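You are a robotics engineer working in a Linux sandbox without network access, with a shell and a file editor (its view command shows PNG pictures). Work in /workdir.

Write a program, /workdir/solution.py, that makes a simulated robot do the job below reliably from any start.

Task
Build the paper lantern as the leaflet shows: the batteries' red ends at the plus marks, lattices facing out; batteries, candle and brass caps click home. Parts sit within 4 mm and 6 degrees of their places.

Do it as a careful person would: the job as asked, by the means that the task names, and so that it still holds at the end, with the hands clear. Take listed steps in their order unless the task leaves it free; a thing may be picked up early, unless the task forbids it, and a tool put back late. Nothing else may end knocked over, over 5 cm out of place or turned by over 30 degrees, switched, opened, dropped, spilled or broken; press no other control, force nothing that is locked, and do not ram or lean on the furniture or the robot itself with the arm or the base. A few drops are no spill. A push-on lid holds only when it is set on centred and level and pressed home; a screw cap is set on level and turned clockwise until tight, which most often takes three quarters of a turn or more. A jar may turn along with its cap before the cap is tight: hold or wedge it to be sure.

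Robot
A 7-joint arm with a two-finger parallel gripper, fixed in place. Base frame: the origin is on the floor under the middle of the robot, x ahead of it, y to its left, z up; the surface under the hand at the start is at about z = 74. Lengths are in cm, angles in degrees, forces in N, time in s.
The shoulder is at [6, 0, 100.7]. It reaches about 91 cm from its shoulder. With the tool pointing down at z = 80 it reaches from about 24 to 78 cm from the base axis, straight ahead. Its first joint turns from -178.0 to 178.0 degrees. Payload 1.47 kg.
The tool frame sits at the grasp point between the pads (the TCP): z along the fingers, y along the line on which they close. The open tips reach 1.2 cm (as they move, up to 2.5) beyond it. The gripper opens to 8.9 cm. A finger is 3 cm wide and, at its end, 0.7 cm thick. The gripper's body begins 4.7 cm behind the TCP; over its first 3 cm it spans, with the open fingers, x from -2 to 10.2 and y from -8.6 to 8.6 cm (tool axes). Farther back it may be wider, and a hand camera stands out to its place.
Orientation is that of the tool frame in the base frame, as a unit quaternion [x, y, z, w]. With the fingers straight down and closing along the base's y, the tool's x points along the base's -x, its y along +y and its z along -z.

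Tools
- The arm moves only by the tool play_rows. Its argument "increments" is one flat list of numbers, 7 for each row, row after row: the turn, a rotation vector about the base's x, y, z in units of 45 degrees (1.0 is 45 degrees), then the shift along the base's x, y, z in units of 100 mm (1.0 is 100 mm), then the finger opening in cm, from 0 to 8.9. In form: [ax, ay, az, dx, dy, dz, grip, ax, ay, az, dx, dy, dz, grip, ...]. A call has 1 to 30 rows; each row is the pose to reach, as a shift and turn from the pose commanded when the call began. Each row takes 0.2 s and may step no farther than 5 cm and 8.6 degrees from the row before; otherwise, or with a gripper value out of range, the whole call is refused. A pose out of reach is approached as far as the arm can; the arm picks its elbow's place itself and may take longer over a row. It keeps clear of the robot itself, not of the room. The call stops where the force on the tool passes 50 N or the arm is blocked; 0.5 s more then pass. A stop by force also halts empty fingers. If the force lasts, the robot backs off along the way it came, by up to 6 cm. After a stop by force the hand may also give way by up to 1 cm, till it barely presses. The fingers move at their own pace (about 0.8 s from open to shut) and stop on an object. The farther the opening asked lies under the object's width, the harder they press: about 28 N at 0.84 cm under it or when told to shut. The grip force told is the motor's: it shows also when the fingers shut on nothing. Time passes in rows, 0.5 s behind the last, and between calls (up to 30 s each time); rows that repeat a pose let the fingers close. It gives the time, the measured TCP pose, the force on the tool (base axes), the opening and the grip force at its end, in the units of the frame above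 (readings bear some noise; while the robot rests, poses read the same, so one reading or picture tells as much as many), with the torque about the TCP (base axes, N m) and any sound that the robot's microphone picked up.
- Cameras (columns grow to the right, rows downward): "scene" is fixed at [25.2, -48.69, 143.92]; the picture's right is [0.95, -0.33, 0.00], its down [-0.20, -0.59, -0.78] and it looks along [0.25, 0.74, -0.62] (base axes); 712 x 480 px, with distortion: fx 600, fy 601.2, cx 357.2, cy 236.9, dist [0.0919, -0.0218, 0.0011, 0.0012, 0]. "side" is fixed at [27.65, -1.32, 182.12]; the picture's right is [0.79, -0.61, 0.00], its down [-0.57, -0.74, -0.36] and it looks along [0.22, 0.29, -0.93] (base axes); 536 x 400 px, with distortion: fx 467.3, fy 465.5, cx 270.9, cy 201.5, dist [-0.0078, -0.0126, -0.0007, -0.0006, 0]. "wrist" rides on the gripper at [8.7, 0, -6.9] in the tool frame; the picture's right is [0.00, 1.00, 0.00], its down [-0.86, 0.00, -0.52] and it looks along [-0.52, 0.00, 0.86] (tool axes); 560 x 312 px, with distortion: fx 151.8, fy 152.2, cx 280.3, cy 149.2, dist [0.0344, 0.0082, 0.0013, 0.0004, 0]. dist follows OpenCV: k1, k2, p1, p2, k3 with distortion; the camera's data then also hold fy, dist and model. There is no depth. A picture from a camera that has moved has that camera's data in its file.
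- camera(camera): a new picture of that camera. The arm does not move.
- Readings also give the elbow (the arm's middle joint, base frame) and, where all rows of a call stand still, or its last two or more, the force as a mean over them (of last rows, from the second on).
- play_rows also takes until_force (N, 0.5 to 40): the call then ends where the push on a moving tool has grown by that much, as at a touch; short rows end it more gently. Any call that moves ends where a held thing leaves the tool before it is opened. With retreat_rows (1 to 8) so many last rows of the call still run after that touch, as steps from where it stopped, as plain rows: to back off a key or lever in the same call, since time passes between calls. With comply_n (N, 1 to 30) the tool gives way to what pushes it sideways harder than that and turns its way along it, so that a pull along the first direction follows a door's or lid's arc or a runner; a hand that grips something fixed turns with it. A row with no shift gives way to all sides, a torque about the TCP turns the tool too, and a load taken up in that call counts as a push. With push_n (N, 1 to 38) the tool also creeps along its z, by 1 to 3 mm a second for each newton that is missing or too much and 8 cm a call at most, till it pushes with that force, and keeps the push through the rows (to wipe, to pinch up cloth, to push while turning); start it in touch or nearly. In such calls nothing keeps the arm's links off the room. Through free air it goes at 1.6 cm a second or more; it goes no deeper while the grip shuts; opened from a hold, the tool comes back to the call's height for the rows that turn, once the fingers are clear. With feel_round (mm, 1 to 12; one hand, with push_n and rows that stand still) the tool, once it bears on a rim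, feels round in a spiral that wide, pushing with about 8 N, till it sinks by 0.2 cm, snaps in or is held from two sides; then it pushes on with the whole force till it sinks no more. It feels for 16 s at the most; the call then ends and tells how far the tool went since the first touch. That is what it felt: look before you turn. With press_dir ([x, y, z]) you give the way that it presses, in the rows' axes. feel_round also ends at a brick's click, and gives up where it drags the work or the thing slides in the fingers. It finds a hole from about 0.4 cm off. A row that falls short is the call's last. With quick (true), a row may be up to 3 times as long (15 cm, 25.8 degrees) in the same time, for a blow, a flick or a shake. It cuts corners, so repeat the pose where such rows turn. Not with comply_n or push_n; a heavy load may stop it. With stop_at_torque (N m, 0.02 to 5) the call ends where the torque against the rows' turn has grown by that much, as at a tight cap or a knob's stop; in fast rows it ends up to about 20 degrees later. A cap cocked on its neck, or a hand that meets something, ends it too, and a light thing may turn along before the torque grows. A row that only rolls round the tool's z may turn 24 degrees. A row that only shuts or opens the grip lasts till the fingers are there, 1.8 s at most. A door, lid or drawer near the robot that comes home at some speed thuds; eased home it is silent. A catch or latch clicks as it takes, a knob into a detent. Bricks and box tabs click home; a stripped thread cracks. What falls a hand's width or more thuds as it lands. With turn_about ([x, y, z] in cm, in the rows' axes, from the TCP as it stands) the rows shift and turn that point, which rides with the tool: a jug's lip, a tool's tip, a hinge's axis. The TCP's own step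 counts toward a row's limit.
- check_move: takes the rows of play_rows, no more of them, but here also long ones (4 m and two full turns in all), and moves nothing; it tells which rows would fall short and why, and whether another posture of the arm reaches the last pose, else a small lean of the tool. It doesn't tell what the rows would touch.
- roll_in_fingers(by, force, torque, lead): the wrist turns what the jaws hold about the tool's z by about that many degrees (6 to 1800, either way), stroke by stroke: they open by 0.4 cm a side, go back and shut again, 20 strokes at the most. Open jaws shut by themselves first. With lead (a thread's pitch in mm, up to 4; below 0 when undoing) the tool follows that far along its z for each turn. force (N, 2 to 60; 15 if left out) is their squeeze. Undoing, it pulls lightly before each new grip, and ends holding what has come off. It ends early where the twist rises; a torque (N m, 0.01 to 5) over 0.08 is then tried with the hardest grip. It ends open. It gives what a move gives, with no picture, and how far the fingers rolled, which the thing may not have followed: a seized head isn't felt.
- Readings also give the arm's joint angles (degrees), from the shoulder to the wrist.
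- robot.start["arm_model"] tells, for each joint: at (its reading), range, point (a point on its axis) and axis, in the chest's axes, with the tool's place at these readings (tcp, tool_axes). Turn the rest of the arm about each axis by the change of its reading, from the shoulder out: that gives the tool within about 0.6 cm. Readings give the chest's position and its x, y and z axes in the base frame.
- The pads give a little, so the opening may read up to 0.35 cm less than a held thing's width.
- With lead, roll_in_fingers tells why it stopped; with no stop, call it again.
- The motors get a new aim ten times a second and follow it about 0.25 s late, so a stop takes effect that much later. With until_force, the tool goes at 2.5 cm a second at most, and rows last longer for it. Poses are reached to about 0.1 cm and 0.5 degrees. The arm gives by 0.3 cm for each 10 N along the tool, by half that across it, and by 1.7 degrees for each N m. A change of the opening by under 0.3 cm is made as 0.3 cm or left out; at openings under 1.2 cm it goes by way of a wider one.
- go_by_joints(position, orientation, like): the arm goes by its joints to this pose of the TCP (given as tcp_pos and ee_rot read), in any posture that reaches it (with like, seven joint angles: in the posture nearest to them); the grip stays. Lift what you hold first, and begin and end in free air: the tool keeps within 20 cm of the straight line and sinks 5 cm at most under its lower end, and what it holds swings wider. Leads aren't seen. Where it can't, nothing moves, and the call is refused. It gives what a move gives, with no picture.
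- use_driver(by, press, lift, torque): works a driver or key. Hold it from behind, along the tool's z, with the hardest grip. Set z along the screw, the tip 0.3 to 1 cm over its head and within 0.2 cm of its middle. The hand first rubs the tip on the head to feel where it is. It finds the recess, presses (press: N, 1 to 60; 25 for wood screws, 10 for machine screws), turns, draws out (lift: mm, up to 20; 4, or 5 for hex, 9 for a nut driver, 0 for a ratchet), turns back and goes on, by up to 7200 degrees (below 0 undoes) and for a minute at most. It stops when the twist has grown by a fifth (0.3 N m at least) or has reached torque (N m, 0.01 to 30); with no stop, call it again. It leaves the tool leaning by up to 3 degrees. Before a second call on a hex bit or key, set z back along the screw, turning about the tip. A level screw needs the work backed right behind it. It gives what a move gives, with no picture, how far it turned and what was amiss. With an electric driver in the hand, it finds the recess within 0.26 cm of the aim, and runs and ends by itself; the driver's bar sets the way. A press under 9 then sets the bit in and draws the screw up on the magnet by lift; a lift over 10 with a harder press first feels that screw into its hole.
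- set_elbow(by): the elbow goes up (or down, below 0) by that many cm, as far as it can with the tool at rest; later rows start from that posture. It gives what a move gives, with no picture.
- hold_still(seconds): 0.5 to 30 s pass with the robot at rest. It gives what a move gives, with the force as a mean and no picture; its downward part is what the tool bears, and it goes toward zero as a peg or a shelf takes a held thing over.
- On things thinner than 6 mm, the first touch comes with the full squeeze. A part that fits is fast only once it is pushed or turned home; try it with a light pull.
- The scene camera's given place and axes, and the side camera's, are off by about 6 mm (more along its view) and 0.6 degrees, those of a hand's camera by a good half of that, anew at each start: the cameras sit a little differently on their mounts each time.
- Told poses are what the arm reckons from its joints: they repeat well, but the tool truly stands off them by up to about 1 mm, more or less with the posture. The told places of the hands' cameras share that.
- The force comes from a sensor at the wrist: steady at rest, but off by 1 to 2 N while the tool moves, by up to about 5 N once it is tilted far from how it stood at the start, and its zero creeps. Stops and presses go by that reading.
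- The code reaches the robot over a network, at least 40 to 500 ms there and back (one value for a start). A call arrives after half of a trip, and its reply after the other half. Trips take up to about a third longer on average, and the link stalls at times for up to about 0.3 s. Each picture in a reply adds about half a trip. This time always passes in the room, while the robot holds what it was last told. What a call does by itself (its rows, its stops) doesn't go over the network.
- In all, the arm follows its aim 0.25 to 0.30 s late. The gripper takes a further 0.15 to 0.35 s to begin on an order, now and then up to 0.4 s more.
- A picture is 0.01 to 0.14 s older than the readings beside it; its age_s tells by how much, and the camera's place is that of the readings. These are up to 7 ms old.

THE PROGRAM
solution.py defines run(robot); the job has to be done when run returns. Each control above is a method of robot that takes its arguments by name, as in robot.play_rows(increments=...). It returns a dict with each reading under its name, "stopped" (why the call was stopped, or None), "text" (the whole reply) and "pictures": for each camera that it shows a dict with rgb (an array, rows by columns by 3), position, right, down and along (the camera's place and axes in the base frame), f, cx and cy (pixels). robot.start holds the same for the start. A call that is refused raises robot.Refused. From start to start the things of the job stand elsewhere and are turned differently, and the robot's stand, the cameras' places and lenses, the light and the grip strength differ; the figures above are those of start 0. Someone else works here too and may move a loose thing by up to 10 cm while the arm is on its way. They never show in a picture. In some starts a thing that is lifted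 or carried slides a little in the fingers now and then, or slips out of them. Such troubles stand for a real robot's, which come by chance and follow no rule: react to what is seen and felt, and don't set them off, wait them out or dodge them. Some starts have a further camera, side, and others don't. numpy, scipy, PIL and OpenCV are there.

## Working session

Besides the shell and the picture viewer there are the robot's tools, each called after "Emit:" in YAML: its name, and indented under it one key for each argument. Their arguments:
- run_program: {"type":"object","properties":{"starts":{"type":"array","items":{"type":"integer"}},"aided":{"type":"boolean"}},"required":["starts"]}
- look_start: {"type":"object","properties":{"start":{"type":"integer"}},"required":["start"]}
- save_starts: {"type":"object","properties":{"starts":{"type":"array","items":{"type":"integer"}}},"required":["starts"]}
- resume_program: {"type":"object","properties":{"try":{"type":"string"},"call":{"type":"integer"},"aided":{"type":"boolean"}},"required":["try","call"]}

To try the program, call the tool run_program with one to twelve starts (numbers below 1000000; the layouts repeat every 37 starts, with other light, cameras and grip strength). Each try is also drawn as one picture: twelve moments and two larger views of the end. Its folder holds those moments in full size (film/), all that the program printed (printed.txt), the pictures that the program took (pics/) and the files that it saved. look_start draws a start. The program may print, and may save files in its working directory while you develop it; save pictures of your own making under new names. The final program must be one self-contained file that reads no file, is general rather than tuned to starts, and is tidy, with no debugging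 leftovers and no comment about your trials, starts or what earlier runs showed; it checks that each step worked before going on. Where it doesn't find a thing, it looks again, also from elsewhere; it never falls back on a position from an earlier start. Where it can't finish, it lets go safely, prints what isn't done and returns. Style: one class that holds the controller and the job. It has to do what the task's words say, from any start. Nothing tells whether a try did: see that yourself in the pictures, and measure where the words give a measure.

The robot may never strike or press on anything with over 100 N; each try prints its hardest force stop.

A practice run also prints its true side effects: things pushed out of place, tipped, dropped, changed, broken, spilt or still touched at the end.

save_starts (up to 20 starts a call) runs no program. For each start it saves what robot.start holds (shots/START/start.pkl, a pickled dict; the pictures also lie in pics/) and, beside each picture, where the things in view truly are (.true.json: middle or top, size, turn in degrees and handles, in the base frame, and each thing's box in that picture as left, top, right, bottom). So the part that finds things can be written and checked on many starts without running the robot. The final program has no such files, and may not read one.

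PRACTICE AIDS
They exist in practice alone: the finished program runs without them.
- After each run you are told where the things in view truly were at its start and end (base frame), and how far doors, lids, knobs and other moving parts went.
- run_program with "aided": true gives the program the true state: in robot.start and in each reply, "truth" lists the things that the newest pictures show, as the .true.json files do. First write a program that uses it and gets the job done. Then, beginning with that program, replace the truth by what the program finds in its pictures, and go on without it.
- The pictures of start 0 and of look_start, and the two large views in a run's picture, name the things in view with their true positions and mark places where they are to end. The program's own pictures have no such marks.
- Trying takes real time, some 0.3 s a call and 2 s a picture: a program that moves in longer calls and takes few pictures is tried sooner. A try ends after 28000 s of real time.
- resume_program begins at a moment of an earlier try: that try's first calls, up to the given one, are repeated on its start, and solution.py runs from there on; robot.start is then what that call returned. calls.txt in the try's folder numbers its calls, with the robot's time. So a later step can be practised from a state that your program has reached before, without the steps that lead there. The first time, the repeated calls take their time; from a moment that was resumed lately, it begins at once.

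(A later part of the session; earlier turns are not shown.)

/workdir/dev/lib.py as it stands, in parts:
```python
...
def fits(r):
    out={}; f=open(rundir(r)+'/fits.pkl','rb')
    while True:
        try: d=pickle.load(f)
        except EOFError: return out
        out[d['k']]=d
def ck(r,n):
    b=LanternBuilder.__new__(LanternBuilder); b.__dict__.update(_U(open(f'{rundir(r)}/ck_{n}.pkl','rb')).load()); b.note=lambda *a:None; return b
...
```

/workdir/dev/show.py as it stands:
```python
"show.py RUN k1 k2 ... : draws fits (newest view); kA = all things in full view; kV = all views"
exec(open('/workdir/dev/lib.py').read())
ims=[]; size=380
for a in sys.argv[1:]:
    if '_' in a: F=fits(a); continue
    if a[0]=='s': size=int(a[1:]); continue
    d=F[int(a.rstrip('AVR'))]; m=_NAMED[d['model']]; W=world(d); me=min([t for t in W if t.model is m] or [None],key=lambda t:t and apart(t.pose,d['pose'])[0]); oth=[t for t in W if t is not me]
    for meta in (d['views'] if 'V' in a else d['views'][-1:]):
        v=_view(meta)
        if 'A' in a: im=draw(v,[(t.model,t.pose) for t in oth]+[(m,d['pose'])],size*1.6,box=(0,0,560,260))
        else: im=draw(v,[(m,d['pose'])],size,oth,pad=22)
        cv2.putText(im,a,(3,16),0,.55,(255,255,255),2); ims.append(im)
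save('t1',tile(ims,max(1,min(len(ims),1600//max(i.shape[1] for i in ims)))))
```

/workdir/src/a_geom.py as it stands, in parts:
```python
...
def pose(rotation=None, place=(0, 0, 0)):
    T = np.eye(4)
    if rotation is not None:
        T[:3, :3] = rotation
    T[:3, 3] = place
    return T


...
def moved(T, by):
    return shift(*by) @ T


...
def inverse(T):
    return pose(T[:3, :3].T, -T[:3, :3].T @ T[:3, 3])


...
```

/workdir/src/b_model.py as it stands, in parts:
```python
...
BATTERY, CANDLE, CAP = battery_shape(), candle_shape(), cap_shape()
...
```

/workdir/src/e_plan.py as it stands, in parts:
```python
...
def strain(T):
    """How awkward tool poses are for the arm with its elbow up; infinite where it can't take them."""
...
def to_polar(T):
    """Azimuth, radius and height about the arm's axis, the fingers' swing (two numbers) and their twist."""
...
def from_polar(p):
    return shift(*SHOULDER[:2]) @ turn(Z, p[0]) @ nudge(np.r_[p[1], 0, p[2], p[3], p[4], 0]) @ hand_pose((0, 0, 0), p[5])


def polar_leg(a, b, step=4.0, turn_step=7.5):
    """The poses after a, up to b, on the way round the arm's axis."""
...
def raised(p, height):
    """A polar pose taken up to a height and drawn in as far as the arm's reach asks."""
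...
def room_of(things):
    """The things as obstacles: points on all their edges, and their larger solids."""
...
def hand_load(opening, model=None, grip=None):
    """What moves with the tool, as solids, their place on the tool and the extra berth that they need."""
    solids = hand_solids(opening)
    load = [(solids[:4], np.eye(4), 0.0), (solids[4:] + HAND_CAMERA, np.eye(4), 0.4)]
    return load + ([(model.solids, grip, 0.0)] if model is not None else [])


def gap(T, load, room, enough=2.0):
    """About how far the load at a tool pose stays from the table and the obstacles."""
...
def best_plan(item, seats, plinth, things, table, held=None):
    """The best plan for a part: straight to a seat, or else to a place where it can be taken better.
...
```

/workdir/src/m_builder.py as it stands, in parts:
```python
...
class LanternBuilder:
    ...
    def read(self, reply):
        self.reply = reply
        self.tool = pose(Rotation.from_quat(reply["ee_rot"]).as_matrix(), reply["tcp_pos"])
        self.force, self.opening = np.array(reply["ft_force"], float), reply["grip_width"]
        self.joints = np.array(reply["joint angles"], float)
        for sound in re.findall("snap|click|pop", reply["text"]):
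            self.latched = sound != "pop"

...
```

View /workdir/v/t1.png

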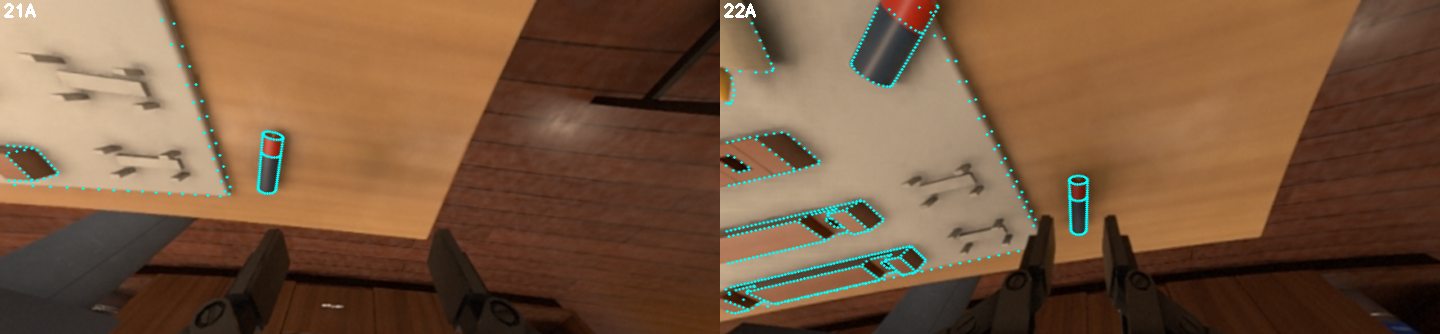

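```bash
cd /workdir && cut -c1-250 runs/018_start2/log.txt | sed -n '/--- candle/,$p' | head -16; echo; cut -c1-250 runs/018_start4/log.txt | sed -n '/--- batteries/,$p' | grep -v " plinth #" | head -52
```

```text
97 184s --- candle cpu 27
101 191s locate #39 candle s0.52 c0.91 n383 at[ 37.51 -53.99  76.3 ] new 0.44 alone 0.66 0.8 up -0.00 [ 0.22 -0.07 -0.07]
101 191s plan candle None cost 4.7 open 4.8 gap 0.60 tilt 15/65 [  -1.42   -0.      2.98 -142.74   -0.15 -109.53]
103 197s locate #40 candle s0.47 c0.88 n586 at[ 37.51 -53.99  76.3 ] new 0.39 alone 0.50 1.4 up -0.00 [ 0. -0. -0.]
108 205s hold #41 candle s0.54 c0.50 n226 at[ 37.46 -53.91  79.94] [-0.06  0.01  0.02] | alt 0.58 [-0.1   0.06 -0.65] 2.93
109 205s hold #42 candle s0.56 c0.50 n222 at[ 37.51 -53.89  79.95] [-0.01  0.02 -0.04] | alt 0.57 [-0.04  0.05 -0.15] 2.93
109 205s MISHAP there is no way for the hand
110 205s hold #43 candle s0.56 c0.51 n222 at[ 37.51 -53.89  79.94] [-0.01  0.01  0.11] | alt 0.59 [-0.03  0.07 -0.6 ] 2.93
110 205s MISHAP there is no way for the hand
111 205s hold #44 candle s0.56 c0.50 n224 at[ 37.51 -53.89  79.92] [-0.    0.03 -0.86] | alt 0.59 [-0.05  0.08 -1.06] 2.93
111 205s MISHAP there is no way for the hand
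112 205s hold #45 candle s0.59 c0.50 n220 at[ 37.52 -53.86  79.92] [-0.02  0.01  0.27] | alt 0.58 [-0.04  0.03  0.18] 2.93
112 205s MISHAP there is no way for the hand
113 205s hold #46 candle s0.58 c0.50 n222 at[ 37.54 -53.85  79.89] [-0.02  0.02 -0.4 ] | alt 0.59 [-0.06  0.06 -0.62] 2.93
113 205s MISHAP there is no way for the hand
114 205s hold #47 candle s0.59 c0.50 n221 at[ 37.54 -53.84  79.88] [-0.01  0.01 -0.01] | alt 0.60 [-0.04  0.04 -0.11] 2.93

25 40s --- batteries cpu 18
30 66s locate #21 battery s0.75 c1.00 n297 at[ 29.86 -52.06  75.36] err[-0.14  0.04  0.06] yaw0 t15 new 0.72 alone 0.73 0.2 up 0.26 [-0.    0.03  0.1 ]
30 66s plan battery ('batteries', 1) cost 2.1 open 3.2 gap 0.12 tilt 15/1 [-2.25  0.03 -0.    0.67 90.   -0.67]
33 72s locate #22 battery s0.67 c0.99 n441 at[ 29.89 -52.09  75.26] err[-0.11  0.01 -0.04] yaw-0 t15 new 0.81 alone 0.82 0.0 up 0.24 [ 0.03 -0.03 -0.1 ]
38 80s hold #23 battery s0.75 c0.90 n106 at[ 29.9  -51.99  79.06] err[-0.1   0.01  0.06] yaw-0 t16 [-0.07 -0.02 -0.65] | alt 0.74 [-0.02 -0.08 -0.27] 1.4
42 87s hold #24 battery s0.72 c0.73 n106 at[ 42.61 -14.33  81.63] err[-0.09  0.07  0.03] yaw-0 t7 [ 0.02  0.   -0.72] | alt 0.74 [-0.06  0.1  -1.87] 1.4
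44 90s MISHAP a battery slipped out of the fingers
44 90s TROUBLE a battery slipped out of the fingers
44 90s --- batteries cpu 20
48 96s found #26 battery s0.72 c1.00 n206 at[ 42.72 -14.42  78.58] err[-0.08 -0.02  0.08] yaw-1 t6
52 102s locate #27 battery s0.73 c1.00 n278 at[ 42.72 -14.39  78.45] err[-0.08  0.01 -0.05] yaw-0 t6 new 0.72 alone 0.80 0.5 up 0.03 [ 0.    0.03 -0.13]
52 102s plan battery ('batteries', 0) cost 1.8 open 3.2 gap 0.12 tilt 1/2 [-2.25 -0.06 -0.   -1.27 89.99  1.27]
54 106s locate #28 battery s0.70 c1.00 n421 at[ 42.71 -14.36  78.45] err[-0.09  0.04 -0.05] yaw-0 t6 new 0.66 alone 0.74 0.1 up 0.00 [-0.01  0.03  0.  ]
59 114s hold #29 battery s0.73 c0.73 n108 at[ 42.62 -14.28  82.11] err[-0.08  0.02  0.01] yaw-0 t6 [ 0.02  0.   -0.65] | alt 0.73 [-0.    0.03 -1.17] 1.4
61 115s hold #30 battery s0.76 c0.77 n108 at[ 49.39 -14.07  81.65] err[-0.11  0.03 -0.05] yaw0 t5 [-0.01  0.   -0.27] | alt 0.76 [-0.03  0.02 -0.53] 1.4
63 120s probe [0 0] 0.4 [ 0.02 -0.15 -0.12] [ 0.07 -0.04 -0.  ] [ 1.5  0.2 -0.7]
64 122s lowered 0.44 [ 1.3 -0.2  0.1]
66 126s lowered 0.38 [ 2.  -0.4 -0.1]
69 129s check #33 battery s0.77 c1.00 n110 at[ 49.44 -14.08  78.11] err[-0.16  0.02 -0.19] yaw0 t5 0.02 [0.01 0.   0.01] [0.77 0.58 0.61 0.64]
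74 137s pressed True 0.06 [0.1 1.  5.7] 0.0
75 138s --- batteries cpu 25
79 146s locate #34 battery s0.74 c1.00 n286 at[ 39.78 -55.29  75.3 ] err[-0.22  0.01  0.  ] yaw0 t16 new 0.72 alone 0.75 0.1 up -0.27 [-0.09 -0.13  0.  ]
79 146s plan battery None cost 1.4 open 3.2 gap 0.58 tilt 8/0 [ -2.08   0.01  -0.27 118.55  -0.28 135.18]
81 152s locate #35 battery s0.76 c1.00 n435 at[ 39.78 -55.29  75.31] err[-0.22  0.01  0.01] yaw0 t16 new 0.80 alone 0.79 0.0 up -0.27 [-0.  0.  0.]
86 159s hold #36 battery s0.65 c1.00 n102 at[ 39.76 -55.25  79.06] err[-0.14  0.05 -0.04] yaw-1 t16 [-0.   -0.01 -0.36] | alt 0.69 [ 0.03 -0.09  0.81] 1.37
87 159s hold #37 battery s0.67 c1.00 n104 at[ 39.75 -55.26  79.05] err[-0.15  0.04  0.05] yaw-1 t16 [ 0.01 -0.01 -0.1 ] | alt 0.72 [ 0.03 -0.06  1.05] 1.37
92 174s --- batteries cpu 29
96 178s locate #38 battery s0.83 c0.98 n299 at[59.92 -4.04 74.68] err[-0.08 -0.04 -0.02] yaw0 t6 new 0.81 alone 0.81 0.0 up 0.00 [-0.08 -0.04  0.  ]
96 178s plan battery ('batteries', 1) cost 1.5 open 3.2 gap 0.12 tilt 0/0 [ -2.25   0.01   0.   127.15  -0.3  127.15]
98 182s locate #39 battery s0.83 c0.99 n444 at[59.89 -4.03 74.68] err[-0.11 -0.03 -0.02] yaw0 t6 new 0.87 alone 0.89 0.0 up 0.00 [-0.03  0.01 -0.  ]
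103 189s hold #40 battery s0.73 c0.99 n109 at[59.85 -4.06 78.34] err[-0.15 -0.06 -0.06] yaw0 t7 [ 0.03 -0.01 -0.05] | alt 0.76 [ 0.08 -0.06  0.25] 1.4
106 195s hold #41 battery s0.67 c1.00 n108 at[ 42.56 -14.28  81.6 ] err[-0.14 -0.08  0.  ] yaw0 t7 [-0.01 -0.01  0.1 ] | alt 0.68 [ 0.03 -0.04  0.29] 1.4
108 199s probe [0.08 0.13] 0.68 [-0.02 -0.06  0.23] [ 0.   -0.02  0.  ] [0.4 0.2 0. ]
111 203s probe [-0.07  0.13] 0.68 [-0.02 -0.06  0.23] [-0.02  0.    0.  ] [0.2 0.1 0.2]
114 207s probe [-0.15  0.  ] 0.42 [-0.02 -0.22  0.07] [ 0.13 -0.04  0.  ] [ 3.2 -1.2 -1. ]
115 208s lowered 0.47 [ 4.  -0.2 -0.7]
117 213s lowered 0.38 [ 2.8 -1.  -0.1]
120 216s check #44 battery s0.73 c1.00 n115 at[ 42.67 -14.26  78.11] err[-0.03 -0.06 -0.19] yaw0 t6 0.04 [0.02 0.01 0.01] [0.73 0.63 0.64 0.55]
125 223s pressed True -0.02 [-0.1  1.   4.6] 0.0
126 224s --- candle cpu 31
130 231s locate #45 candle s0.57 c0.89 n434 at[ 46.94 -47.5   76.29] new 0.75 alone 0.76 0.0 up 0.00 [-0.29 -0.02  0.01]
130 231s plan candle None cost 6.5 open 3.7 gap 0.19 tilt 21/65 [ -2.02   0.29   2.01 138.67  -9.82 106.41]
132 239s locate #46 candle s0.53 c0.90 n649 at[ 46.95 -47.5   76.29] new 0.43 alone 0.56 1.3 up 0.00 [ 0.01  0.   -0.  ]
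137 248s hold #47 candle s0.72 c0.52 n238 at[ 46.88 -47.51  80.02] [-0.08  0.01  1.12] | alt 0.72 [-0.08  0.02  1.17] 2.95
138 248s hold #48 candle s0.72 c0.53 n238 at[ 46.88 -47.52  80.02] [-0.01  0.01  0.06] | alt 0.72 [-0.02  0.02  0.02] 2.95
143 265s --- candle cpu 37
149 276s locate #49 candle s0.66 c0.73 n375 at[63.18  0.12 76.1 ] new 0.67 alone 0.68 0.0 up 1.00 [-0.82  0.12  0.  ]
149 276s plan candle ('candle', 0) cost 0.6 open 4.8 gap 0.45 tilt 0/0 [  0.     0.     4.07 178.46 -23.49   0.  ]
151 279s locate #50 candle s0.66 c0.71 n557 at[63.18  0.12 76.1 ] new 0.67 alone 0.66 0.0 up 1.00 [-0.   -0.01 -0.  ]
156 288s hold #51 candle s0.59 c0.50 n227 at[63.04  0.13 79.83] [-0.11 -0.01  0.78] | alt 0.63 [-0.14  0.04  1.1 ] 2.95
158 292s hold #52 candle s0.62 c0.51 n227 at[ 45.99 -14.08  82.58] [0.01 0.   0.29] | alt 0.71 [-0.12  0.19  1.54] 2.95
158 292s SLID #53 candle s0.71 c0.51 n220 at[ 45.87 -14.06  82.39] [-0.12  0.19  1.54]
```

```bash
cd /workdir && sed -n 39,45p runs/018_start4/calls.log | cut -c1-330; cut -c1-250 runs/018_start4/log.txt | sed -n '/SLID #53/,$p' | head -14;  sed -n 163,187p runs/018_start4/calls.log | cut -c1-250; python dev/show.py s300 018_start4 45V 49V 51 52 53 018_start2 39V 40
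```

```text
39 81.1 play_rows 3r g0.5  [29.28, -52.15, 85.12] F [0.2, -0.2, -0.2] T [0.02, 0.03, 0.0] w 1.4 21.8 [-26, 38, -55, 102, 52, 64, 69] 
40 83.2 go_by_joints  {'position': [29.36122228673777, -52.17749730176115, 85.14185068934187], 'like': [-65.88069648901008, 38.5, 0.0, 101.8, 0.0, 63.6, 105.16358753465624], 'orientation': [-0.07750247443950144, 0.9896517714163874, 0.009907209636440215, 0.12035192140294508]} [29.36, -52.17, 85.13] F [0.1, 0.0, -0.7] T [0.01, 0.0
41 86.6 play_rows 13r g0.5  [42.61, -14.44, 83.87] F [0.3, 0.1, -0.4] T [-0.03, 0.04, -0.01] w 1.4 22.1 [-52, -3, 31, 144, 3, 38, 64] 
42 None camera  {'camera': 'wrist'} None F None T None w None None [] 
43 88.2 play_rows 6r g0.5 {'until_force': 5} [42.57, -14.38, 81.84] F [0.2, 0.0, -0.2] T [-0.01, 0.02, 0.0] w 0.49 0.0 [-52, 0, 31, 145, 0, 34, 67] stopped in row 5: the held thing left the tool; the commanded pose is now the measured one
44 89.8 play_rows 5r g0.5  [42.56, -14.36, 85.84] F [0.2, 0.2, -0.3] T [-0.04, 0.01, -0.01] w 0.49 0.0 [-51, -7, 30, 143, 5, 41, 63] 
45 92.7 play_rows 5r g0.5  [43.16, -17.78, 97.5] F [0.3, -0.2, -0.2] T [0.03, 0.02, -0.01] w 0.49 0.1 [-51, -12, 24, 128, 6, 64, 51] 
158 292s SLID #53 candle s0.71 c0.51 n220 at[ 45.87 -14.06  82.39] [-0.12  0.19  1.54]
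158 292s plinth #54 plinth s0.64 c0.69 n1086 at[ 46.01 -14.2   75.98] err[-0.09 -0.   -0.02] yaw0 t0 1 [-0.04 -0.06  0.01] 0.0 [0.01 0.01 0.09]
160 296s probe [0 0] 0.15 [-0.12  0.19  0.14] [-0.04 -0.04  0.  ] [-0.1  0.3  0.1]
161 298s lowered 0.2 [-0.2  0.4  0.2]
164 301s plinth #55 plinth s0.62 c0.83 n1073 at[ 46.06 -14.22  75.97] err[-0.04 -0.02 -0.03] yaw0 t0 1 [ 0.05 -0.01 -0.  ] 0.1 [0.01 0.01 0.11]
164 301s check #56 candle s0.86 c0.71 n136 at[ 46.08 -14.2   79.1 ] 0.03 [ 0.01  0.01 -0.  ] [0.86 0.61 0.36 0.31]
171 310s pressed False 0.16 [-4.4  2.4 21.9] 1.8
178 319s pressed False 0.14 [-4.7  1.9 21.9] 1.8
185 328s pressed False 0.14 [-4.2  1.9 21.5] 1.8
186 329s MISHAP a candle did not click home
186 329s TROUBLE a candle did not click home
186 329s --- candle cpu 39
190 333s locate #57 candle s0.87 c0.75 n312 at[ 46.08 -14.18  79.08] new 0.89 alone 0.89 0.1 up 1.00 [ 0.    0.02 -0.02]
190 333s plan candle ('candle', 0) cost 0.6 open 4.8 gap 0.45 tilt 0/0 [   0.      0.      4.07  109.58 -142.8    -0.  ]
163 300.7 play_rows 6r g3.7  [46.25, -14.25, 88.24] F [0.3, 0.3, -0.1] T [-0.03, 0.02, -0.01] w 3.76 0.1 [-17, 0, -3, 131, 0, 51, -7] 
164 None camera  {'camera': 'wrist'} None F None T None w None None [] 
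165 302.4 play_rows 4r g1.8  [46.02, -14.25, 86.56] F [0.2, 0.2, 0.1] T [-0.03, 0.0, -0.01] w 1.76 0.1 [-17, 0, -3, 135, 0, 45, -22] 
166 303.2 play_rows 1r g1.8  [46.08, -14.21, 84.72] F [0.6, 0.2, 0.2] T [-0.04, 0.06, 0.0] w 1.76 0.2 [-17, 2, -3, 136, 0, 42, -22] 
167 305.9 play_rows 10r g1.8 {'until_force': 5} [46.13, -14.23, 83.72] F [0.2, 0.3, 0.5] T [-0.05, 0.0, -0.01] w 1.76 0.0 [-17, 3, -3, 137, 0, 40, -22] stopped in row 10: the force on the tool changed by as much as was asked; the commanded pose now l
168 307.0 play_rows 2r g1.8  [46.15, -14.24, 83.71] F [-0.3, 1.3, 5.5] T [0.01, 0.06, -0.01] w 1.76 0.1 [-17, 3, -3, 137, 1, 40, -22] 
169 308.0 play_rows 2r g1.8  [46.2, -14.25, 83.73] F [-2.7, 0.6, 11.6] T [-0.01, 0.16, -0.01] w 1.76 0.0 [-17, 4, -3, 137, 0, 40, -22] 
170 309.0 play_rows 2r g1.8  [46.22, -14.25, 83.72] F [-3.6, 1.2, 16.9] T [0.02, 0.23, -0.01] w 1.76 0.7 [-17, 4, -3, 137, 0, 40, -22] 
171 310.0 play_rows 2r g1.8  [46.28, -14.29, 83.71] F [-4.4, 2.4, 21.9] T [0.11, 0.26, -0.02] w 1.8 1.3 [-17, 4, -3, 137, 1, 39, -23] 
172 311.2 play_rows 3r g1.8  [45.7, -14.14, 85.31] F [0.3, 0.1, 0.0] T [-0.01, 0.02, -0.01] w 1.76 0.1 [-16, 1, -3, 136, 0, 43, -22] 
173 312.1 play_rows 1r g1.8  [46.03, -14.2, 84.82] F [0.3, 0.4, 0.2] T [-0.06, 0.03, -0.01] w 1.76 0.1 [-16, 2, -3, 136, 0, 42, -22] 
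174 314.8 play_rows 10r g1.8 {'until_force': 5} [46.13, -14.18, 83.72] F [0.3, 0.4, 0.6] T [-0.06, 0.01, -0.01] w 1.76 0.1 [-16, 4, -3, 136, 0, 40, -22] stopped in row 10: the force on the tool changed by as much as was asked; the commanded pose now 
175 315.8 play_rows 2r g1.8  [46.18, -14.21, 83.72] F [-1.6, 0.8, 6.0] T [-0.02, 0.07, -0.01] w 1.76 0.0 [-16, 4, -3, 136, 0, 40, -22] 
176 316.9 play_rows 2r g1.8  [46.19, -14.23, 83.71] F [-2.7, 1.7, 11.4] T [-0.03, 0.14, -0.01] w 1.76 0.2 [-16, 4, -3, 136, 0, 40, -22] 
177 317.9 play_rows 2r g1.8  [46.21, -14.23, 83.7] F [-4.1, 1.6, 16.6] T [-0.01, 0.19, -0.01] w 1.76 0.7 [-16, 4, -3, 136, 0, 40, -22] 
178 318.9 play_rows 2r g1.8  [46.29, -14.22, 83.69] F [-4.7, 1.9, 21.9] T [0.02, 0.29, -0.01] w 1.8 0.7 [-16, 4, -3, 136, 0, 40, -22] 
179 320.1 play_rows 3r g1.8  [45.72, -14.11, 85.42] F [0.2, 0.3, 0.0] T [-0.04, 0.01, -0.01] w 1.76 0.2 [-16, 1, -3, 136, 0, 43, -22] 
180 320.9 play_rows 1r g1.8  [46.06, -14.24, 84.71] F [0.4, 0.2, 0.2] T [-0.03, 0.05, -0.01] w 1.76 0.1 [-16, 2, -3, 136, 0, 42, -22] 
181 323.6 play_rows 10r g1.8 {'until_force': 5} [46.14, -14.25, 83.73] F [0.3, 0.3, 0.7] T [-0.04, 0.06, -0.01] w 1.76 0.1 [-16, 4, -3, 136, 0, 41, -22] stopped in row 10: the force on the tool changed by as much as was asked; the commanded pose now 
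182 324.7 play_rows 2r g1.8  [46.17, -14.24, 83.72] F [-0.9, 0.1, 5.8] T [-0.07, 0.09, -0.02] w 1.76 0.1 [-16, 4, -3, 136, 0, 40, -22] 
183 325.7 play_rows 2r g1.8  [46.18, -14.25, 83.71] F [-2.5, 1.2, 11.4] T [0.05, 0.14, -0.01] w 1.76 0.0 [-16, 4, -3, 136, 0, 40, -22] 
184 326.7 play_rows 2r g1.8  [46.24, -14.26, 83.71] F [-4.0, 2.0, 16.9] T [0.12, 0.2, -0.02] w 1.76 1.1 [-16, 4, -3, 136, 0, 40, -22] 
185 327.7 play_rows 2r g1.8  [46.27, -14.25, 83.69] F [-4.2, 1.9, 21.5] T [0.05, 0.26, -0.02] w 1.8 1.3 [-16, 4, -3, 136, 0, 40, -22] 
186 328.9 play_rows 3r g1.8  [45.77, -14.13, 85.36] F [0.3, 0.0, -0.1] T [0.01, 0.05, 0.0] w 1.76 0.1 [-16, 1, -3, 136, 0, 43, -21] 
187 330.4 play_rows 4r g1.8  [44.12, -14.1, 88.46] F [0.4, 0.2, 0.0] T [-0.04, 0.03, -0.01] w 1.76 0.0 [-17, -5, -4, 137, -1, 48, -16] 
```

View /workdir/v/t1.png

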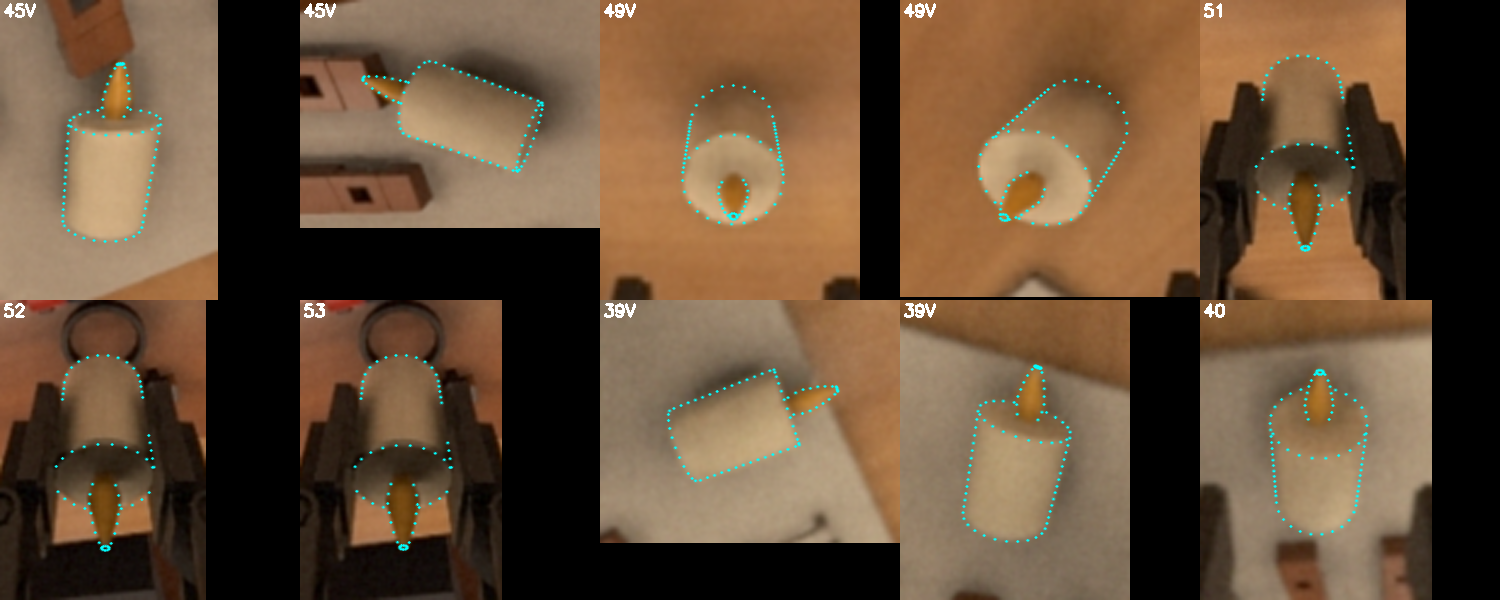

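```bash
cd /workdir && cut -c1-220 runs/018_start6/log.txt | sed -n '/--- lower rails/,$p' | grep -v " hold #" | head -64
```

```text
316 563s --- lower rails cpu 39
320 569s locate #106 rail s0.68 c1.00 n1282 at[ 23.19 -21.12  74.63] err[-0.01 -0.12  0.03] yaw-0 t0 new 0.78 alone 0.78 0.1 up 1.00 [0.03 0.07 0.01]
320 569s plan rail ('lower rails', 0) cost 0.9 open 3.8 gap 0.60 tilt 0/0 [  0.     0.     2.15   0.   180.     0.  ]
324 575s locate #107 rail s0.63 c0.98 n1811 at[ 23.18 -21.09  74.62] err[-0.02 -0.09  0.02] yaw-0 t0 new 0.52 alone 0.52 0.1 up 1.00 [-0.01  0.03 -0.02]
331 586s plinth #110 plinth s0.51 c0.21 n2326 at[38.14 -2.6  75.97] err[ 0.04 -0.1  -0.03] yaw0 t0 1 [-0.01 -0.04 -0.01] 0.0 [0.02 0.02 0.1 ]
333 591s probe [0 0] 0.02 [ 0.13 -0.12 -0.13] [-0.05 -0.01  0.02] [ 0.6 -0.3 -0.2]
335 595s lowered 0.08 [ 0.3 -0.1  0.1]
338 598s plinth #111 plinth s0.49 c0.52 n2337 at[38.12 -2.6  75.96] err[ 0.02 -0.1  -0.04] yaw0 t0 1 [-0.03  0.   -0.02] -0.0 [0.02 0.02 0.11]
338 598s check #112 rail s0.74 c1.00 n418 at[34.91 -7.71 89.46] err[ 0.01 -0.11  0.06] yaw0 t0 0.15 [ 0.05 -0.08  0.06] [0.74 0.63 0.64 0.73]
338 598s --- lower rails cpu 41
342 603s locate #113 rail s0.76 c1.00 n1253 at[ 33.89 -29.62  75.4 ] err[-0.01 -0.12  0.  ] yaw-0 t0 new 0.74 alone 0.74 0.0 up 1.00 [-0.03  0.04 -0.  ]
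342 603s plan rail ('lower rails', 1) cost 0.8 open 3.8 gap 0.60 tilt 0/0 [  0.     0.     2.15   0.   180.     0.  ]
344 606s locate #114 rail s0.75 c0.96 n1783 at[ 33.89 -29.62  75.4 ] err[-0.01 -0.12  0.  ] yaw-0 t0 new 0.74 alone 0.74 0.0 up 1.00 [ 0.01  0.01 -0.  ]
351 618s plinth #117 plinth s0.51 c0.24 n2557 at[38.1  -2.63 75.99] err[ 0.   -0.13 -0.01] yaw0 t0 1 [-0.02 -0.03  0.02] -0.0 [0.01 0.02 0.1 ]
353 623s probe [0 0] -0.11 [ 0.02 -0.3  -0.16] [-0.03  0.02 -0.11] [ 0.3 -0.4 -0.6]
355 626s lowered 0.07 [0.4 0.  0.3]
358 630s plinth #118 plinth s0.51 c0.41 n2662 at[38.1  -2.64 76.  ] err[-0.   -0.14 -0.  ] yaw0 t0 1 [-0.01 -0.01  0.02] -0.0 [0.02 0.02 0.1 ]
358 630s check #119 rail s0.71 c1.00 n414 at[41.37  2.39 89.44] err[ 0.07 -0.11  0.04] yaw0 t0 0.07 [ 0.01 -0.01  0.04] [0.71 0.59 0.67 0.62]
358 630s --- upper rails cpu 44
362 636s locate #120 rail s0.75 c1.00 n1103 at[ 38.87 -30.08  75.41] err[ 0.07 -0.08  0.01] yaw-0 t180 new 0.73 alone 0.73 0.0 up -1.00 [-0.02  0.06 -0.  ]
362 636s plan rail ('upper rails', 1) cost 0.9 open 3.8 gap 0.60 tilt 1/0 [ -0.     0.    -2.15   0.     0.   180.  ]
364 641s locate #121 rail s0.75 c1.00 n1554 at[ 38.88 -30.06  75.43] err[ 0.08 -0.06  0.03] yaw-0 t180 new 0.76 alone 0.78 0.1 up -1.00 [0.01 0.02 0.02]
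372 655s plinth #124 plinth s0.49 c0.60 n2498 at[38.13 -2.67 76.03] err[ 0.03 -0.17  0.03] yaw0 t0 1 [ 0.04 -0.03  0.05] 0.2 [0.02 0.01 0.08]
374 660s probe [0 0] 0.11 [-0.32  0.14 -0.01] [ 0.05 -0.05  0.11] [0.5 0.  1.9]
375 661s lowered 1.2 [ 0.4 -0.1  0.2]
377 667s lowered 0.98 [ 0.3  0.3 -0.5]
379 672s lowered 0.87 [ 0.  -0.1  0.3]
381 677s lowered 0.53 [0.3 0.1 1.1]
383 682s lowered 0.52 [0.1 0.2 0.4]
386 685s plinth #125 plinth s0.49 c0.56 n2293 at[38.18 -2.65 75.99] err[ 0.08 -0.15 -0.01] yaw0 t0 1 [0.04 0.02 0.02] 0.1 [0.02 0.02 0.09]
386 685s check #126 rail s0.73 c0.94 n371 at[33.14  0.63 90.02] err[ 0.04 -0.07  0.02] yaw0 t180 0.72 [0.01 0.03 0.62] [0.62 0.73 0.7  0.66]
390 689s locate #127 rail s0.76 c1.00 n957 at[33.15  0.57 89.98] err[ 0.05 -0.13 -0.02] yaw0 t180 new 0.77 alone 0.77 0.1 up -1.00 [ 0.02 -0.06 -0.04]
390 689s plinth #128 plinth s0.49 c0.74 n4437 at[38.18 -2.66 76.  ] err[ 0.08 -0.16  0.  ] yaw0 t0 1 [ 0.   -0.01  0.03] -0.1 [0.01 0.01 0.06]
390 689s check #129 rail s0.73 c1.00 n951 at[33.14  0.62 89.86] err[ 0.04 -0.08 -0.14] yaw-0 t180 0.51 [0.01 0.03 0.46] [0.73 0.76 0.75 0.75]
390 689s MISHAP a rail does not sit in its place
390 689s TROUBLE a rail does not sit in its place
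390 689s --- upper rails cpu 48
394 695s locate #130 rail s0.69 c1.00 n1020 at[33.15  0.56 90.02] err[ 0.05 -0.14  0.02] yaw0 t180 new 0.66 alone 0.60 0.8 up -1.00 [-0.01 -0.    0.05]
394 695s plan rail ('upper rails', 1) cost 0.9 open 3.8 gap 0.60 tilt 1/0 [ -0.     0.    -2.15   0.     0.   180.  ]
396 698s locate #131 rail s0.68 c0.97 n1458 at[33.15  0.58 90.02] err[ 0.05 -0.12  0.02] yaw0 t180 new 0.69 alone 0.72 0.1 up -1.00 [-0.    0.01 -0.01]
403 707s plinth #134 plinth s0.46 c0.57 n2308 at[38.17 -2.63 76.01] err[ 0.07 -0.13  0.01] yaw0 t0 30 [-0.    0.03  0.04] 0.1 [0.02 0.02 0.09]
405 713s probe [0.08 0.13] 0.17 [ 0.06 -0.18 -0.07] [ 0.05 -0.07  0.  ] [ 0.3 -0.2  0. ]
406 714s lowered 1.26 [-0.2 -0.2  0.9]
408 719s lowered 1.19 [ 0.4 -0.4 -0.2]
410 725s lowered 0.89 [ 0.3  0.3 -0.7]
412 731s lowered 0.33 [ 0.  -0.2  0. ]
414 736s lowered 0.33 [ 0.  -0.1  0.5]
417 739s plinth #135 plinth s0.50 c0.62 n2326 at[38.2  -2.61 76.  ] err[ 0.1  -0.11 -0.  ] yaw0 t0 1 [0.03 0.02 0.02] -0.2 [0.02 0.02 0.09]
417 739s check #136 rail s0.72 c1.00 n348 at[33.06  0.57 89.42] err[-0.04 -0.13 -0.28] yaw0 t172 0.16 [-0.1  -0.08  0.02] [0.72 0.67 0.71 0.66]
417 739s --- upper rails cpu 52
421 745s locate #137 rail s0.67 c1.00 n1089 at[ 43.86 -30.53  75.42] err[ 0.06 -0.03  0.02] yaw-1 t180 new 0.69 alone 0.70 0.0 up -1.00 [-0.02  0.08 -0.  ]
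421 745s plan rail ('upper rails', 0) cost 0.9 open 3.8 gap 0.60 tilt 0/0 [ -0.     0.    -2.15   0.     0.   180.  ]
424 751s locate #138 rail s0.69 c1.00 n1538 at[ 43.86 -30.51  75.41] err[ 0.06 -0.01  0.01] yaw-1 t180 new 0.79 alone 0.80 0.0 up -1.00 [ 0.01  0.01 -0.02]
432 766s plinth #141 plinth s0.42 c0.32 n2670 at[38.1  -2.51 75.99] err[ 0.   -0.01 -0.01] yaw0 t0 30 [-0.1   0.1   0.01] -0.0 [0.02 0.01 0.08]
434 772s probe [0 0] 0.01 [ 0.11 -0.16  0.06] [-0.01 -0.    0.01] [ 0.1 -0.3 -0.1]
435 774s lowered 0.69 [ 0.1 -0.4  0.5]
437 779s lowered 0.64 [0.4 0.  0.4]
439 784s lowered 0.34 [0.3 0.  0.8]
441 790s lowered 0.3 [ 0.2 -0.3  0.4]
443 794s lowered 0.34 [0.4 0.4 0.7]
446 797s plinth #142 plinth s0.54 c0.36 n2480 at[38.13 -2.55 75.97] err[ 0.03 -0.05 -0.03] yaw-1 t0 1 [ 0.03 -0.04 -0.01] -0.6 [0.02 0.02 0.08]
446 797s check #143 rail s0.66 c1.00 n361 at[43.2  -5.84 89.73] err[ 0.1  -0.04  0.03] yaw0 t177 0.89 [0.07 0.02 0.33] [0.6  0.65 0.57 0.66]
450 801s locate #144 rail s0.70 c1.00 n923 at[43.2  -5.85 89.76] err[ 0.1  -0.05  0.06] yaw0 t177 new 0.73 alone 0.75 0.4 up -1.00 [ 0.   -0.01  0.03]
450 801s plinth #145 plinth s0.54 c0.50 n4445 at[38.13 -2.56 75.96] err[ 0.03 -0.06 -0.04] yaw-0 t0 1 [ 0.   -0.01 -0.02] 0.3 [0.01 0.01 0.07]
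```

```bash
cd /workdir && cut -c1-220 runs/018_start5/log.txt | grep -A14 -B1 "^20[0-9] .*--- posts"|head -24; sed -n 207,218p runs/018_start5/calls.log | cut -c1-260; python dev/show.py s380 018_start5 72A 73A 75A
```

```text
206 392s check #70 post s0.84 c1.00 n202 at[49.61 -7.42 81.89] err[ 0.01 -0.02  0.07] yaw-0 t0 0.07 [ 0.05  0.   -0.01] [0.84 0.58 0.37 0.33]
206 392s --- posts cpu 37
208 397s refit #71 post s0.78 c1.00 n449 at[ 51.06 -50.3   81.89] err[0.06 0.1  0.07] yaw-0 t0 0.78 [-0.02  0.04 -0.01] [ 0.26 -0.1  -0.26]
208 397s plan post ('posts', 0) cost 1.8 open 3.8 gap 0.60 tilt 0/0 [  0.    0.   11.6 180.   -0.    0. ]
210 399s refit #72 post s0.79 c0.99 n662 at[ 51.05 -50.32  81.88] err[0.05 0.08 0.05] yaw-0 t0 0.83 [-0.01 -0.02 -0.01] [-0.09  0.1  -0.09]
215 408s hold #73 post s0.34 c0.50 n274 at[ 51.07 -50.27  86.19] err[ 0.06 -0.09  2.57] yaw0 t0 [-0.02  0.01 -0.66] | alt 0.72 [-0.02  2.44  0.13] 2.0
215 408s SLID #74 post s0.72 c1.00 n246 at[ 51.07 -50.33  83.76] err[ 0.06 -0.14  0.14] yaw0 t0 [-0.02  2.44  0.13]
217 416s MISHAP a post slipped out of the fingers
217 416s TROUBLE a post slipped out of the fingers
217 416s --- posts cpu 38
221 425s found #75 post s0.69 c0.70 n303 at[ 49.68 -28.82  74.82] err[-0.67 -0.16 -2.79] yaw6 t90
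225 432s locate #76 post s0.35 c0.66 n699 at[ 49.96 -28.05  75.15] err[-0.41  0.61 -2.46] yaw5 t90 new 0.19 alone 0.54 1.4 up 0.16 [0.28 0.77 0.33]
229 438s found #77 post s0.69 c0.69 n331 at[ 49.97 -27.96  75.35] err[-0.46  0.72 -2.4 ] yaw43 t90
233 444s locate #78 post s0.49 c0.70 n416 at[ 51.61 -27.23  74.09] err[ 1.17  1.44 -3.66] yaw39 t90 new 0.52 alone 0.73 1.9 up 0.04 [ 1.64  0.72 -1.25]
239 454s found #79 post s0.41 c0.76 n858 at[ 50.26 -28.14  76.11] err[-0.22 -1.82 -1.73] yaw-18 t90
243 460s locate #80 post s0.32 c0.70 n625 at[ 50.32 -29.16  75.94] err[-0.06 -0.49 -1.8 ] yaw37 t90 new 0.25 alone 0.36 2.1 up 0.05 [ 0.06 -1.02 -0.17]
207 396.6 play_rows 15r g2.7  [41.39, -51.66, 94.39] F [0.1, 0.7, 0.4] T [-0.11, 0.01, 0.0] w 2.72 0.1 [-26, 40, -45, 75, 28, 76, 8] 
208 None camera  {'camera': 'wrist'} None F None T None w None None [] 
209 399.2 play_rows 8r g3.8  [51.08, -50.33, 94.81] F [0.6, 0.6, 0.2] T [-0.12, 0.08, 0.0] w 3.84 0.0 [-30, 53, -41, 50, 32, 86, 31] 
210 None camera  {'camera': 'wrist'} None F None T None w None None [] 
211 400.2 play_rows 1r g3.8  [51.08, -50.34, 94.86] F [0.6, 0.7, 0.2] T [-0.12, 0.09, 0.01] w 3.84 0.1 [-30, 53, -41, 50, 32, 86, 31] 
212 404.9 play_rows 20r g3.8 {'until_force': 5} [51.12, -50.33, 88.37] F [0.1, 0.4, 0.3] T [-0.07, 0.0, 0.01] w 3.84 0.2 [-26, 55, -43, 60, 35, 77, 28] 
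213 406.5 play_rows 2r g1.1  [51.12, -50.33, 88.38] F [0.2, 0.4, 0.3] T [-0.08, -0.01, 0.01] w 2.0 22.8 [-26, 55, -43, 60, 35, 77, 28] mean force: [0.19, 0.42, 0.32]
214 408.3 play_rows 6r g1.1  [51.05, -50.3, 92.72] F [0.3, 0.3, -0.2] T [-0.06, 0.04, 0.0] w 2.0 22.6 [-28, 53, -43, 54, 33, 83, 29] 
215 None camera  {'camera': 'wrist'} None F None T None w None None [] 
216 413.0 play_rows 18r g1.1  [52.5, -29.6, 95.66] F [0.0, 0.9, -0.1] T [-0.13, 0.0, 0.0] w 2.0 22.9 [-7, 18, -29, 98, 9, 66, -66] 
217 415.6 play_rows 10r g1.1  [50.16, -19.4, 95.68] F [0.1, 0.8, -0.2] T [-0.14, 0.01, 0.0] w 1.12 0.0 [-4, 3, -20, 115, 1, 62, -118] stopped in row 10: the held thing left the tool; the commanded pose is now the measured one
218 419.8 play_rows 11r g1.1  [63.37, -15.6, 94.72] F [0.3, 0.3, 0.1] T [-0.06, 0.04, 0.01] w 1.12 0.0 [-3, 26, -15, 87, 7, 68, -115] 
```

View /workdir/v/t1.png

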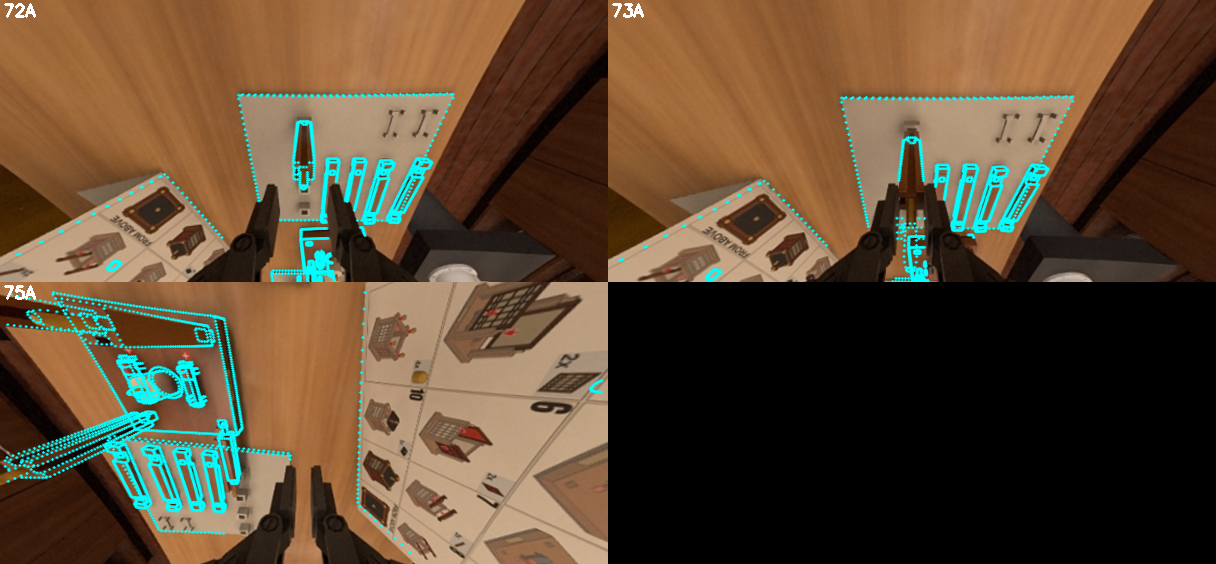

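```bash
cd /workdir && cat > dev/t15.py <<'E'
exec(open('/workdir/dev/lib.py').read())
b=ck('018_start2',97); F=fits('018_start2')
it=[t for t in b.things if t.model is CANDLE][0]; it.pose=F[40]['pose']
seats=b.steps[1][1]
p=best_plan(it,seats,b.plinth,b.things,b.table)
tool=moved(it.pose@p.grasp,3.7*Z); load=hand_load(2.93,CANDLE,inverse(p.grasp)); room=room_of([t for t in b.things if t is not it])
s,g=to_polar(tool),to_polar(moved(p.place,3*Z)); print(s,g,gap(tool,load,room),gap(from_polar(g),load,room),strain(p.place))
for h in (0,85,90,100,110,120):
    vias=[s,raised(s,h),raised(g,h),g]
    print(h,vias[1],vias[2],[round(min(gap(T,load,room) for T in polar_leg(a,c,2.0)),2) for a,c in zip(vias,vias[1:])])
E
python dev/t15.py; cut -c1-200 runs/018_start6/log.txt | sed -n '/^450 801s --- upper/,$p' | grep -v " hold #\| locate #" | head -34
```

```text
[-60.22  63.21  81.41   9.18  11.87 -37.73] [ 56.9   46.47  80.44   3.52 -64.9    3.1 ] 0.5416513234525623 2.0 0.03586648763324474
0 [-60.22  63.21  81.41   9.18  11.87 -37.73] [ 56.9   46.47  80.44   3.52 -64.9    3.1 ] [np.float64(0.54), np.float64(-3.14), 2.0]
85 [-60.22  63.21  85.     9.18  11.87 -37.73] [ 56.9   46.47  85.     3.52 -64.9    3.1 ] [np.float64(0.57), np.float64(-1.74), 2.0]
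90 [-60.22  63.21  90.     9.18  11.87 -37.73] [ 56.9   46.47  90.     3.52 -64.9    3.1 ] [np.float64(0.56), np.float64(-1.19), 2.0]
100 [-60.22  60.21 100.     9.18  11.87 -37.73] [ 56.9   46.47 100.     3.52 -64.9    3.1 ] [np.float64(0.35), 2.0, 2.0]
110 [-60.22  55.71 110.     9.18  11.87 -37.73] [ 56.9   46.47 110.     3.52 -64.9    3.1 ] [np.float64(0.3), 2.0, 2.0]
120 [-60.22  46.71 120.     9.18  11.87 -37.73] [ 56.9   46.47 120.     3.52 -64.9    3.1 ] [np.float64(0.14), 2.0, 2.0]
450 801s --- upper rails cpu 57
454 806s plan rail ('upper rails', 0) cost 1.1 open 3.8 gap 0.60 tilt 4/0 [ 0.    0.   -2.15  0.   -0.   -0.  ]
463 821s plinth #151 plinth s0.53 c0.33 n2598 at[38.13 -2.57 76.  ] err[ 0.03 -0.07 -0.  ] yaw-0 t0 1 [-0.   -0.01  0.02] -0.0 [0.02 0.01 0.08]
465 826s probe [0.08 0.13] 0.16 [-0.01 -0.11  0.07] [0.02 0.   0.16] [ 0.5 -0.1  0. ]
466 827s lowered 1.19 [ 0.  -0.2  1. ]
468 833s lowered 0.99 [ 0.  -0.4  1.1]
470 838s lowered 0.93 [-0.1 -0.2  0.6]
472 843s lowered 0.68 [0.  0.2 0.6]
474 848s lowered 0.63 [ 0.2 -0.2 -0.5]
477 852s plinth #152 plinth s0.55 c0.41 n2388 at[38.16 -2.51 75.97] err[ 0.06 -0.01 -0.03] yaw-0 t0 1 [ 0.04  0.06 -0.  ] 0.2 [0.02 0.02 0.08]
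477 852s check #153 rail s0.71 c1.00 n327 at[43.14 -5.86 89.35] err[-0.06 -0.06 -0.35] yaw0 t170 0.27 [-0.05 -0.08 -0.05] [0.71 0.58 0.6  0.66]
477 852s --- brass caps cpu 61
481 857s plan cap ('brass caps', 3) cost 1.2 open 3.4 gap 0.20 tilt 0/0 [  0.     0.     2.7  173.87  46.59   0.  ]
490 872s plinth #158 plinth s0.47 c0.58 n2745 at[38.17 -2.48 75.96] err[ 0.07  0.02 -0.04] yaw-0 t0 30 [ 0.    0.03 -0.02] 0.0 [0.02 0.02 0.09]
492 878s probe [0 0] 0.12 [-0.08  0.28 -0.01] [-0.03 -0.03  0.12] [ 0.3  0.  -0.3]
493 881s lowered 0.15 [ 0.4 -0.1  0.2]
496 884s plinth #159 plinth s0.49 c0.66 n2403 at[38.15 -2.47 75.95] err[ 0.05  0.03 -0.05] yaw0 t0 1 [-0.02  0.01 -0.02] 0.1 [0.02 0.02 0.1 ]
496 884s check #160 cap s0.57 c1.00 n51 at[ 39.9  -10.81  91.1 ] 0.05 [-0.03 -0.03  0.  ] [0.57 0.38 0.44 0.35]
502 892s pressed False 0.11 [-0.6  0.  14.7] 0.0
508 900s pressed False 0.12 [-0.6 -0.2 14.6] 0.0
514 908s pressed False 0.13 [ 0.   0.3 14.8] 0.0
515 909s MISHAP a cap did not click home
515 909s TROUBLE a cap did not click home
515 909s --- brass caps cpu 64
519 912s plan cap ('brass caps', 3) cost 1.0 open 3.4 gap 0.20 tilt 1/0 [  0.     0.     2.7  178.46  23.49   0.  ]
528 923s plinth #165 plinth s0.57 c0.58 n2772 at[38.11 -2.45 75.96] err[ 0.01  0.05 -0.04] yaw0 t0 1 [-0.04  0.02 -0.01] 0.0 [0.02 0.02 0.08]
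530 928s probe [0.08 0.13] -0.07 [-0.24 -0.   -0.05] [ 0.03  0.06 -0.07] [ 0.3  0.  -0.4]
531 929s lowered 0.32 [ 0.5 -0.1  0.4]
534 932s plinth #166 plinth s0.56 c0.66 n2424 at[38.14 -2.49 75.95] err[ 0.04  0.01 -0.05] yaw0 t0 1 [ 0.03 -0.03 -0.02] -0.0 [0.02 0.02 0.09]
534 932s check #167 cap s0.78 c1.00 n51 at[ 39.92 -10.77  91.11] 0.03 [0.   0.02 0.01] [0.78 0.35 0.68 0.3 ]
540 940s pressed False 0.1 [-0.5 -0.1 14.1] 0.0
546 948s pressed False 0.13 [-0.4  0.1 14.9] 0.0
552 956s pressed False 0.13 [-0.5 -0.1 14.6] 0.0
553 957s MISHAP a cap did not click home
```

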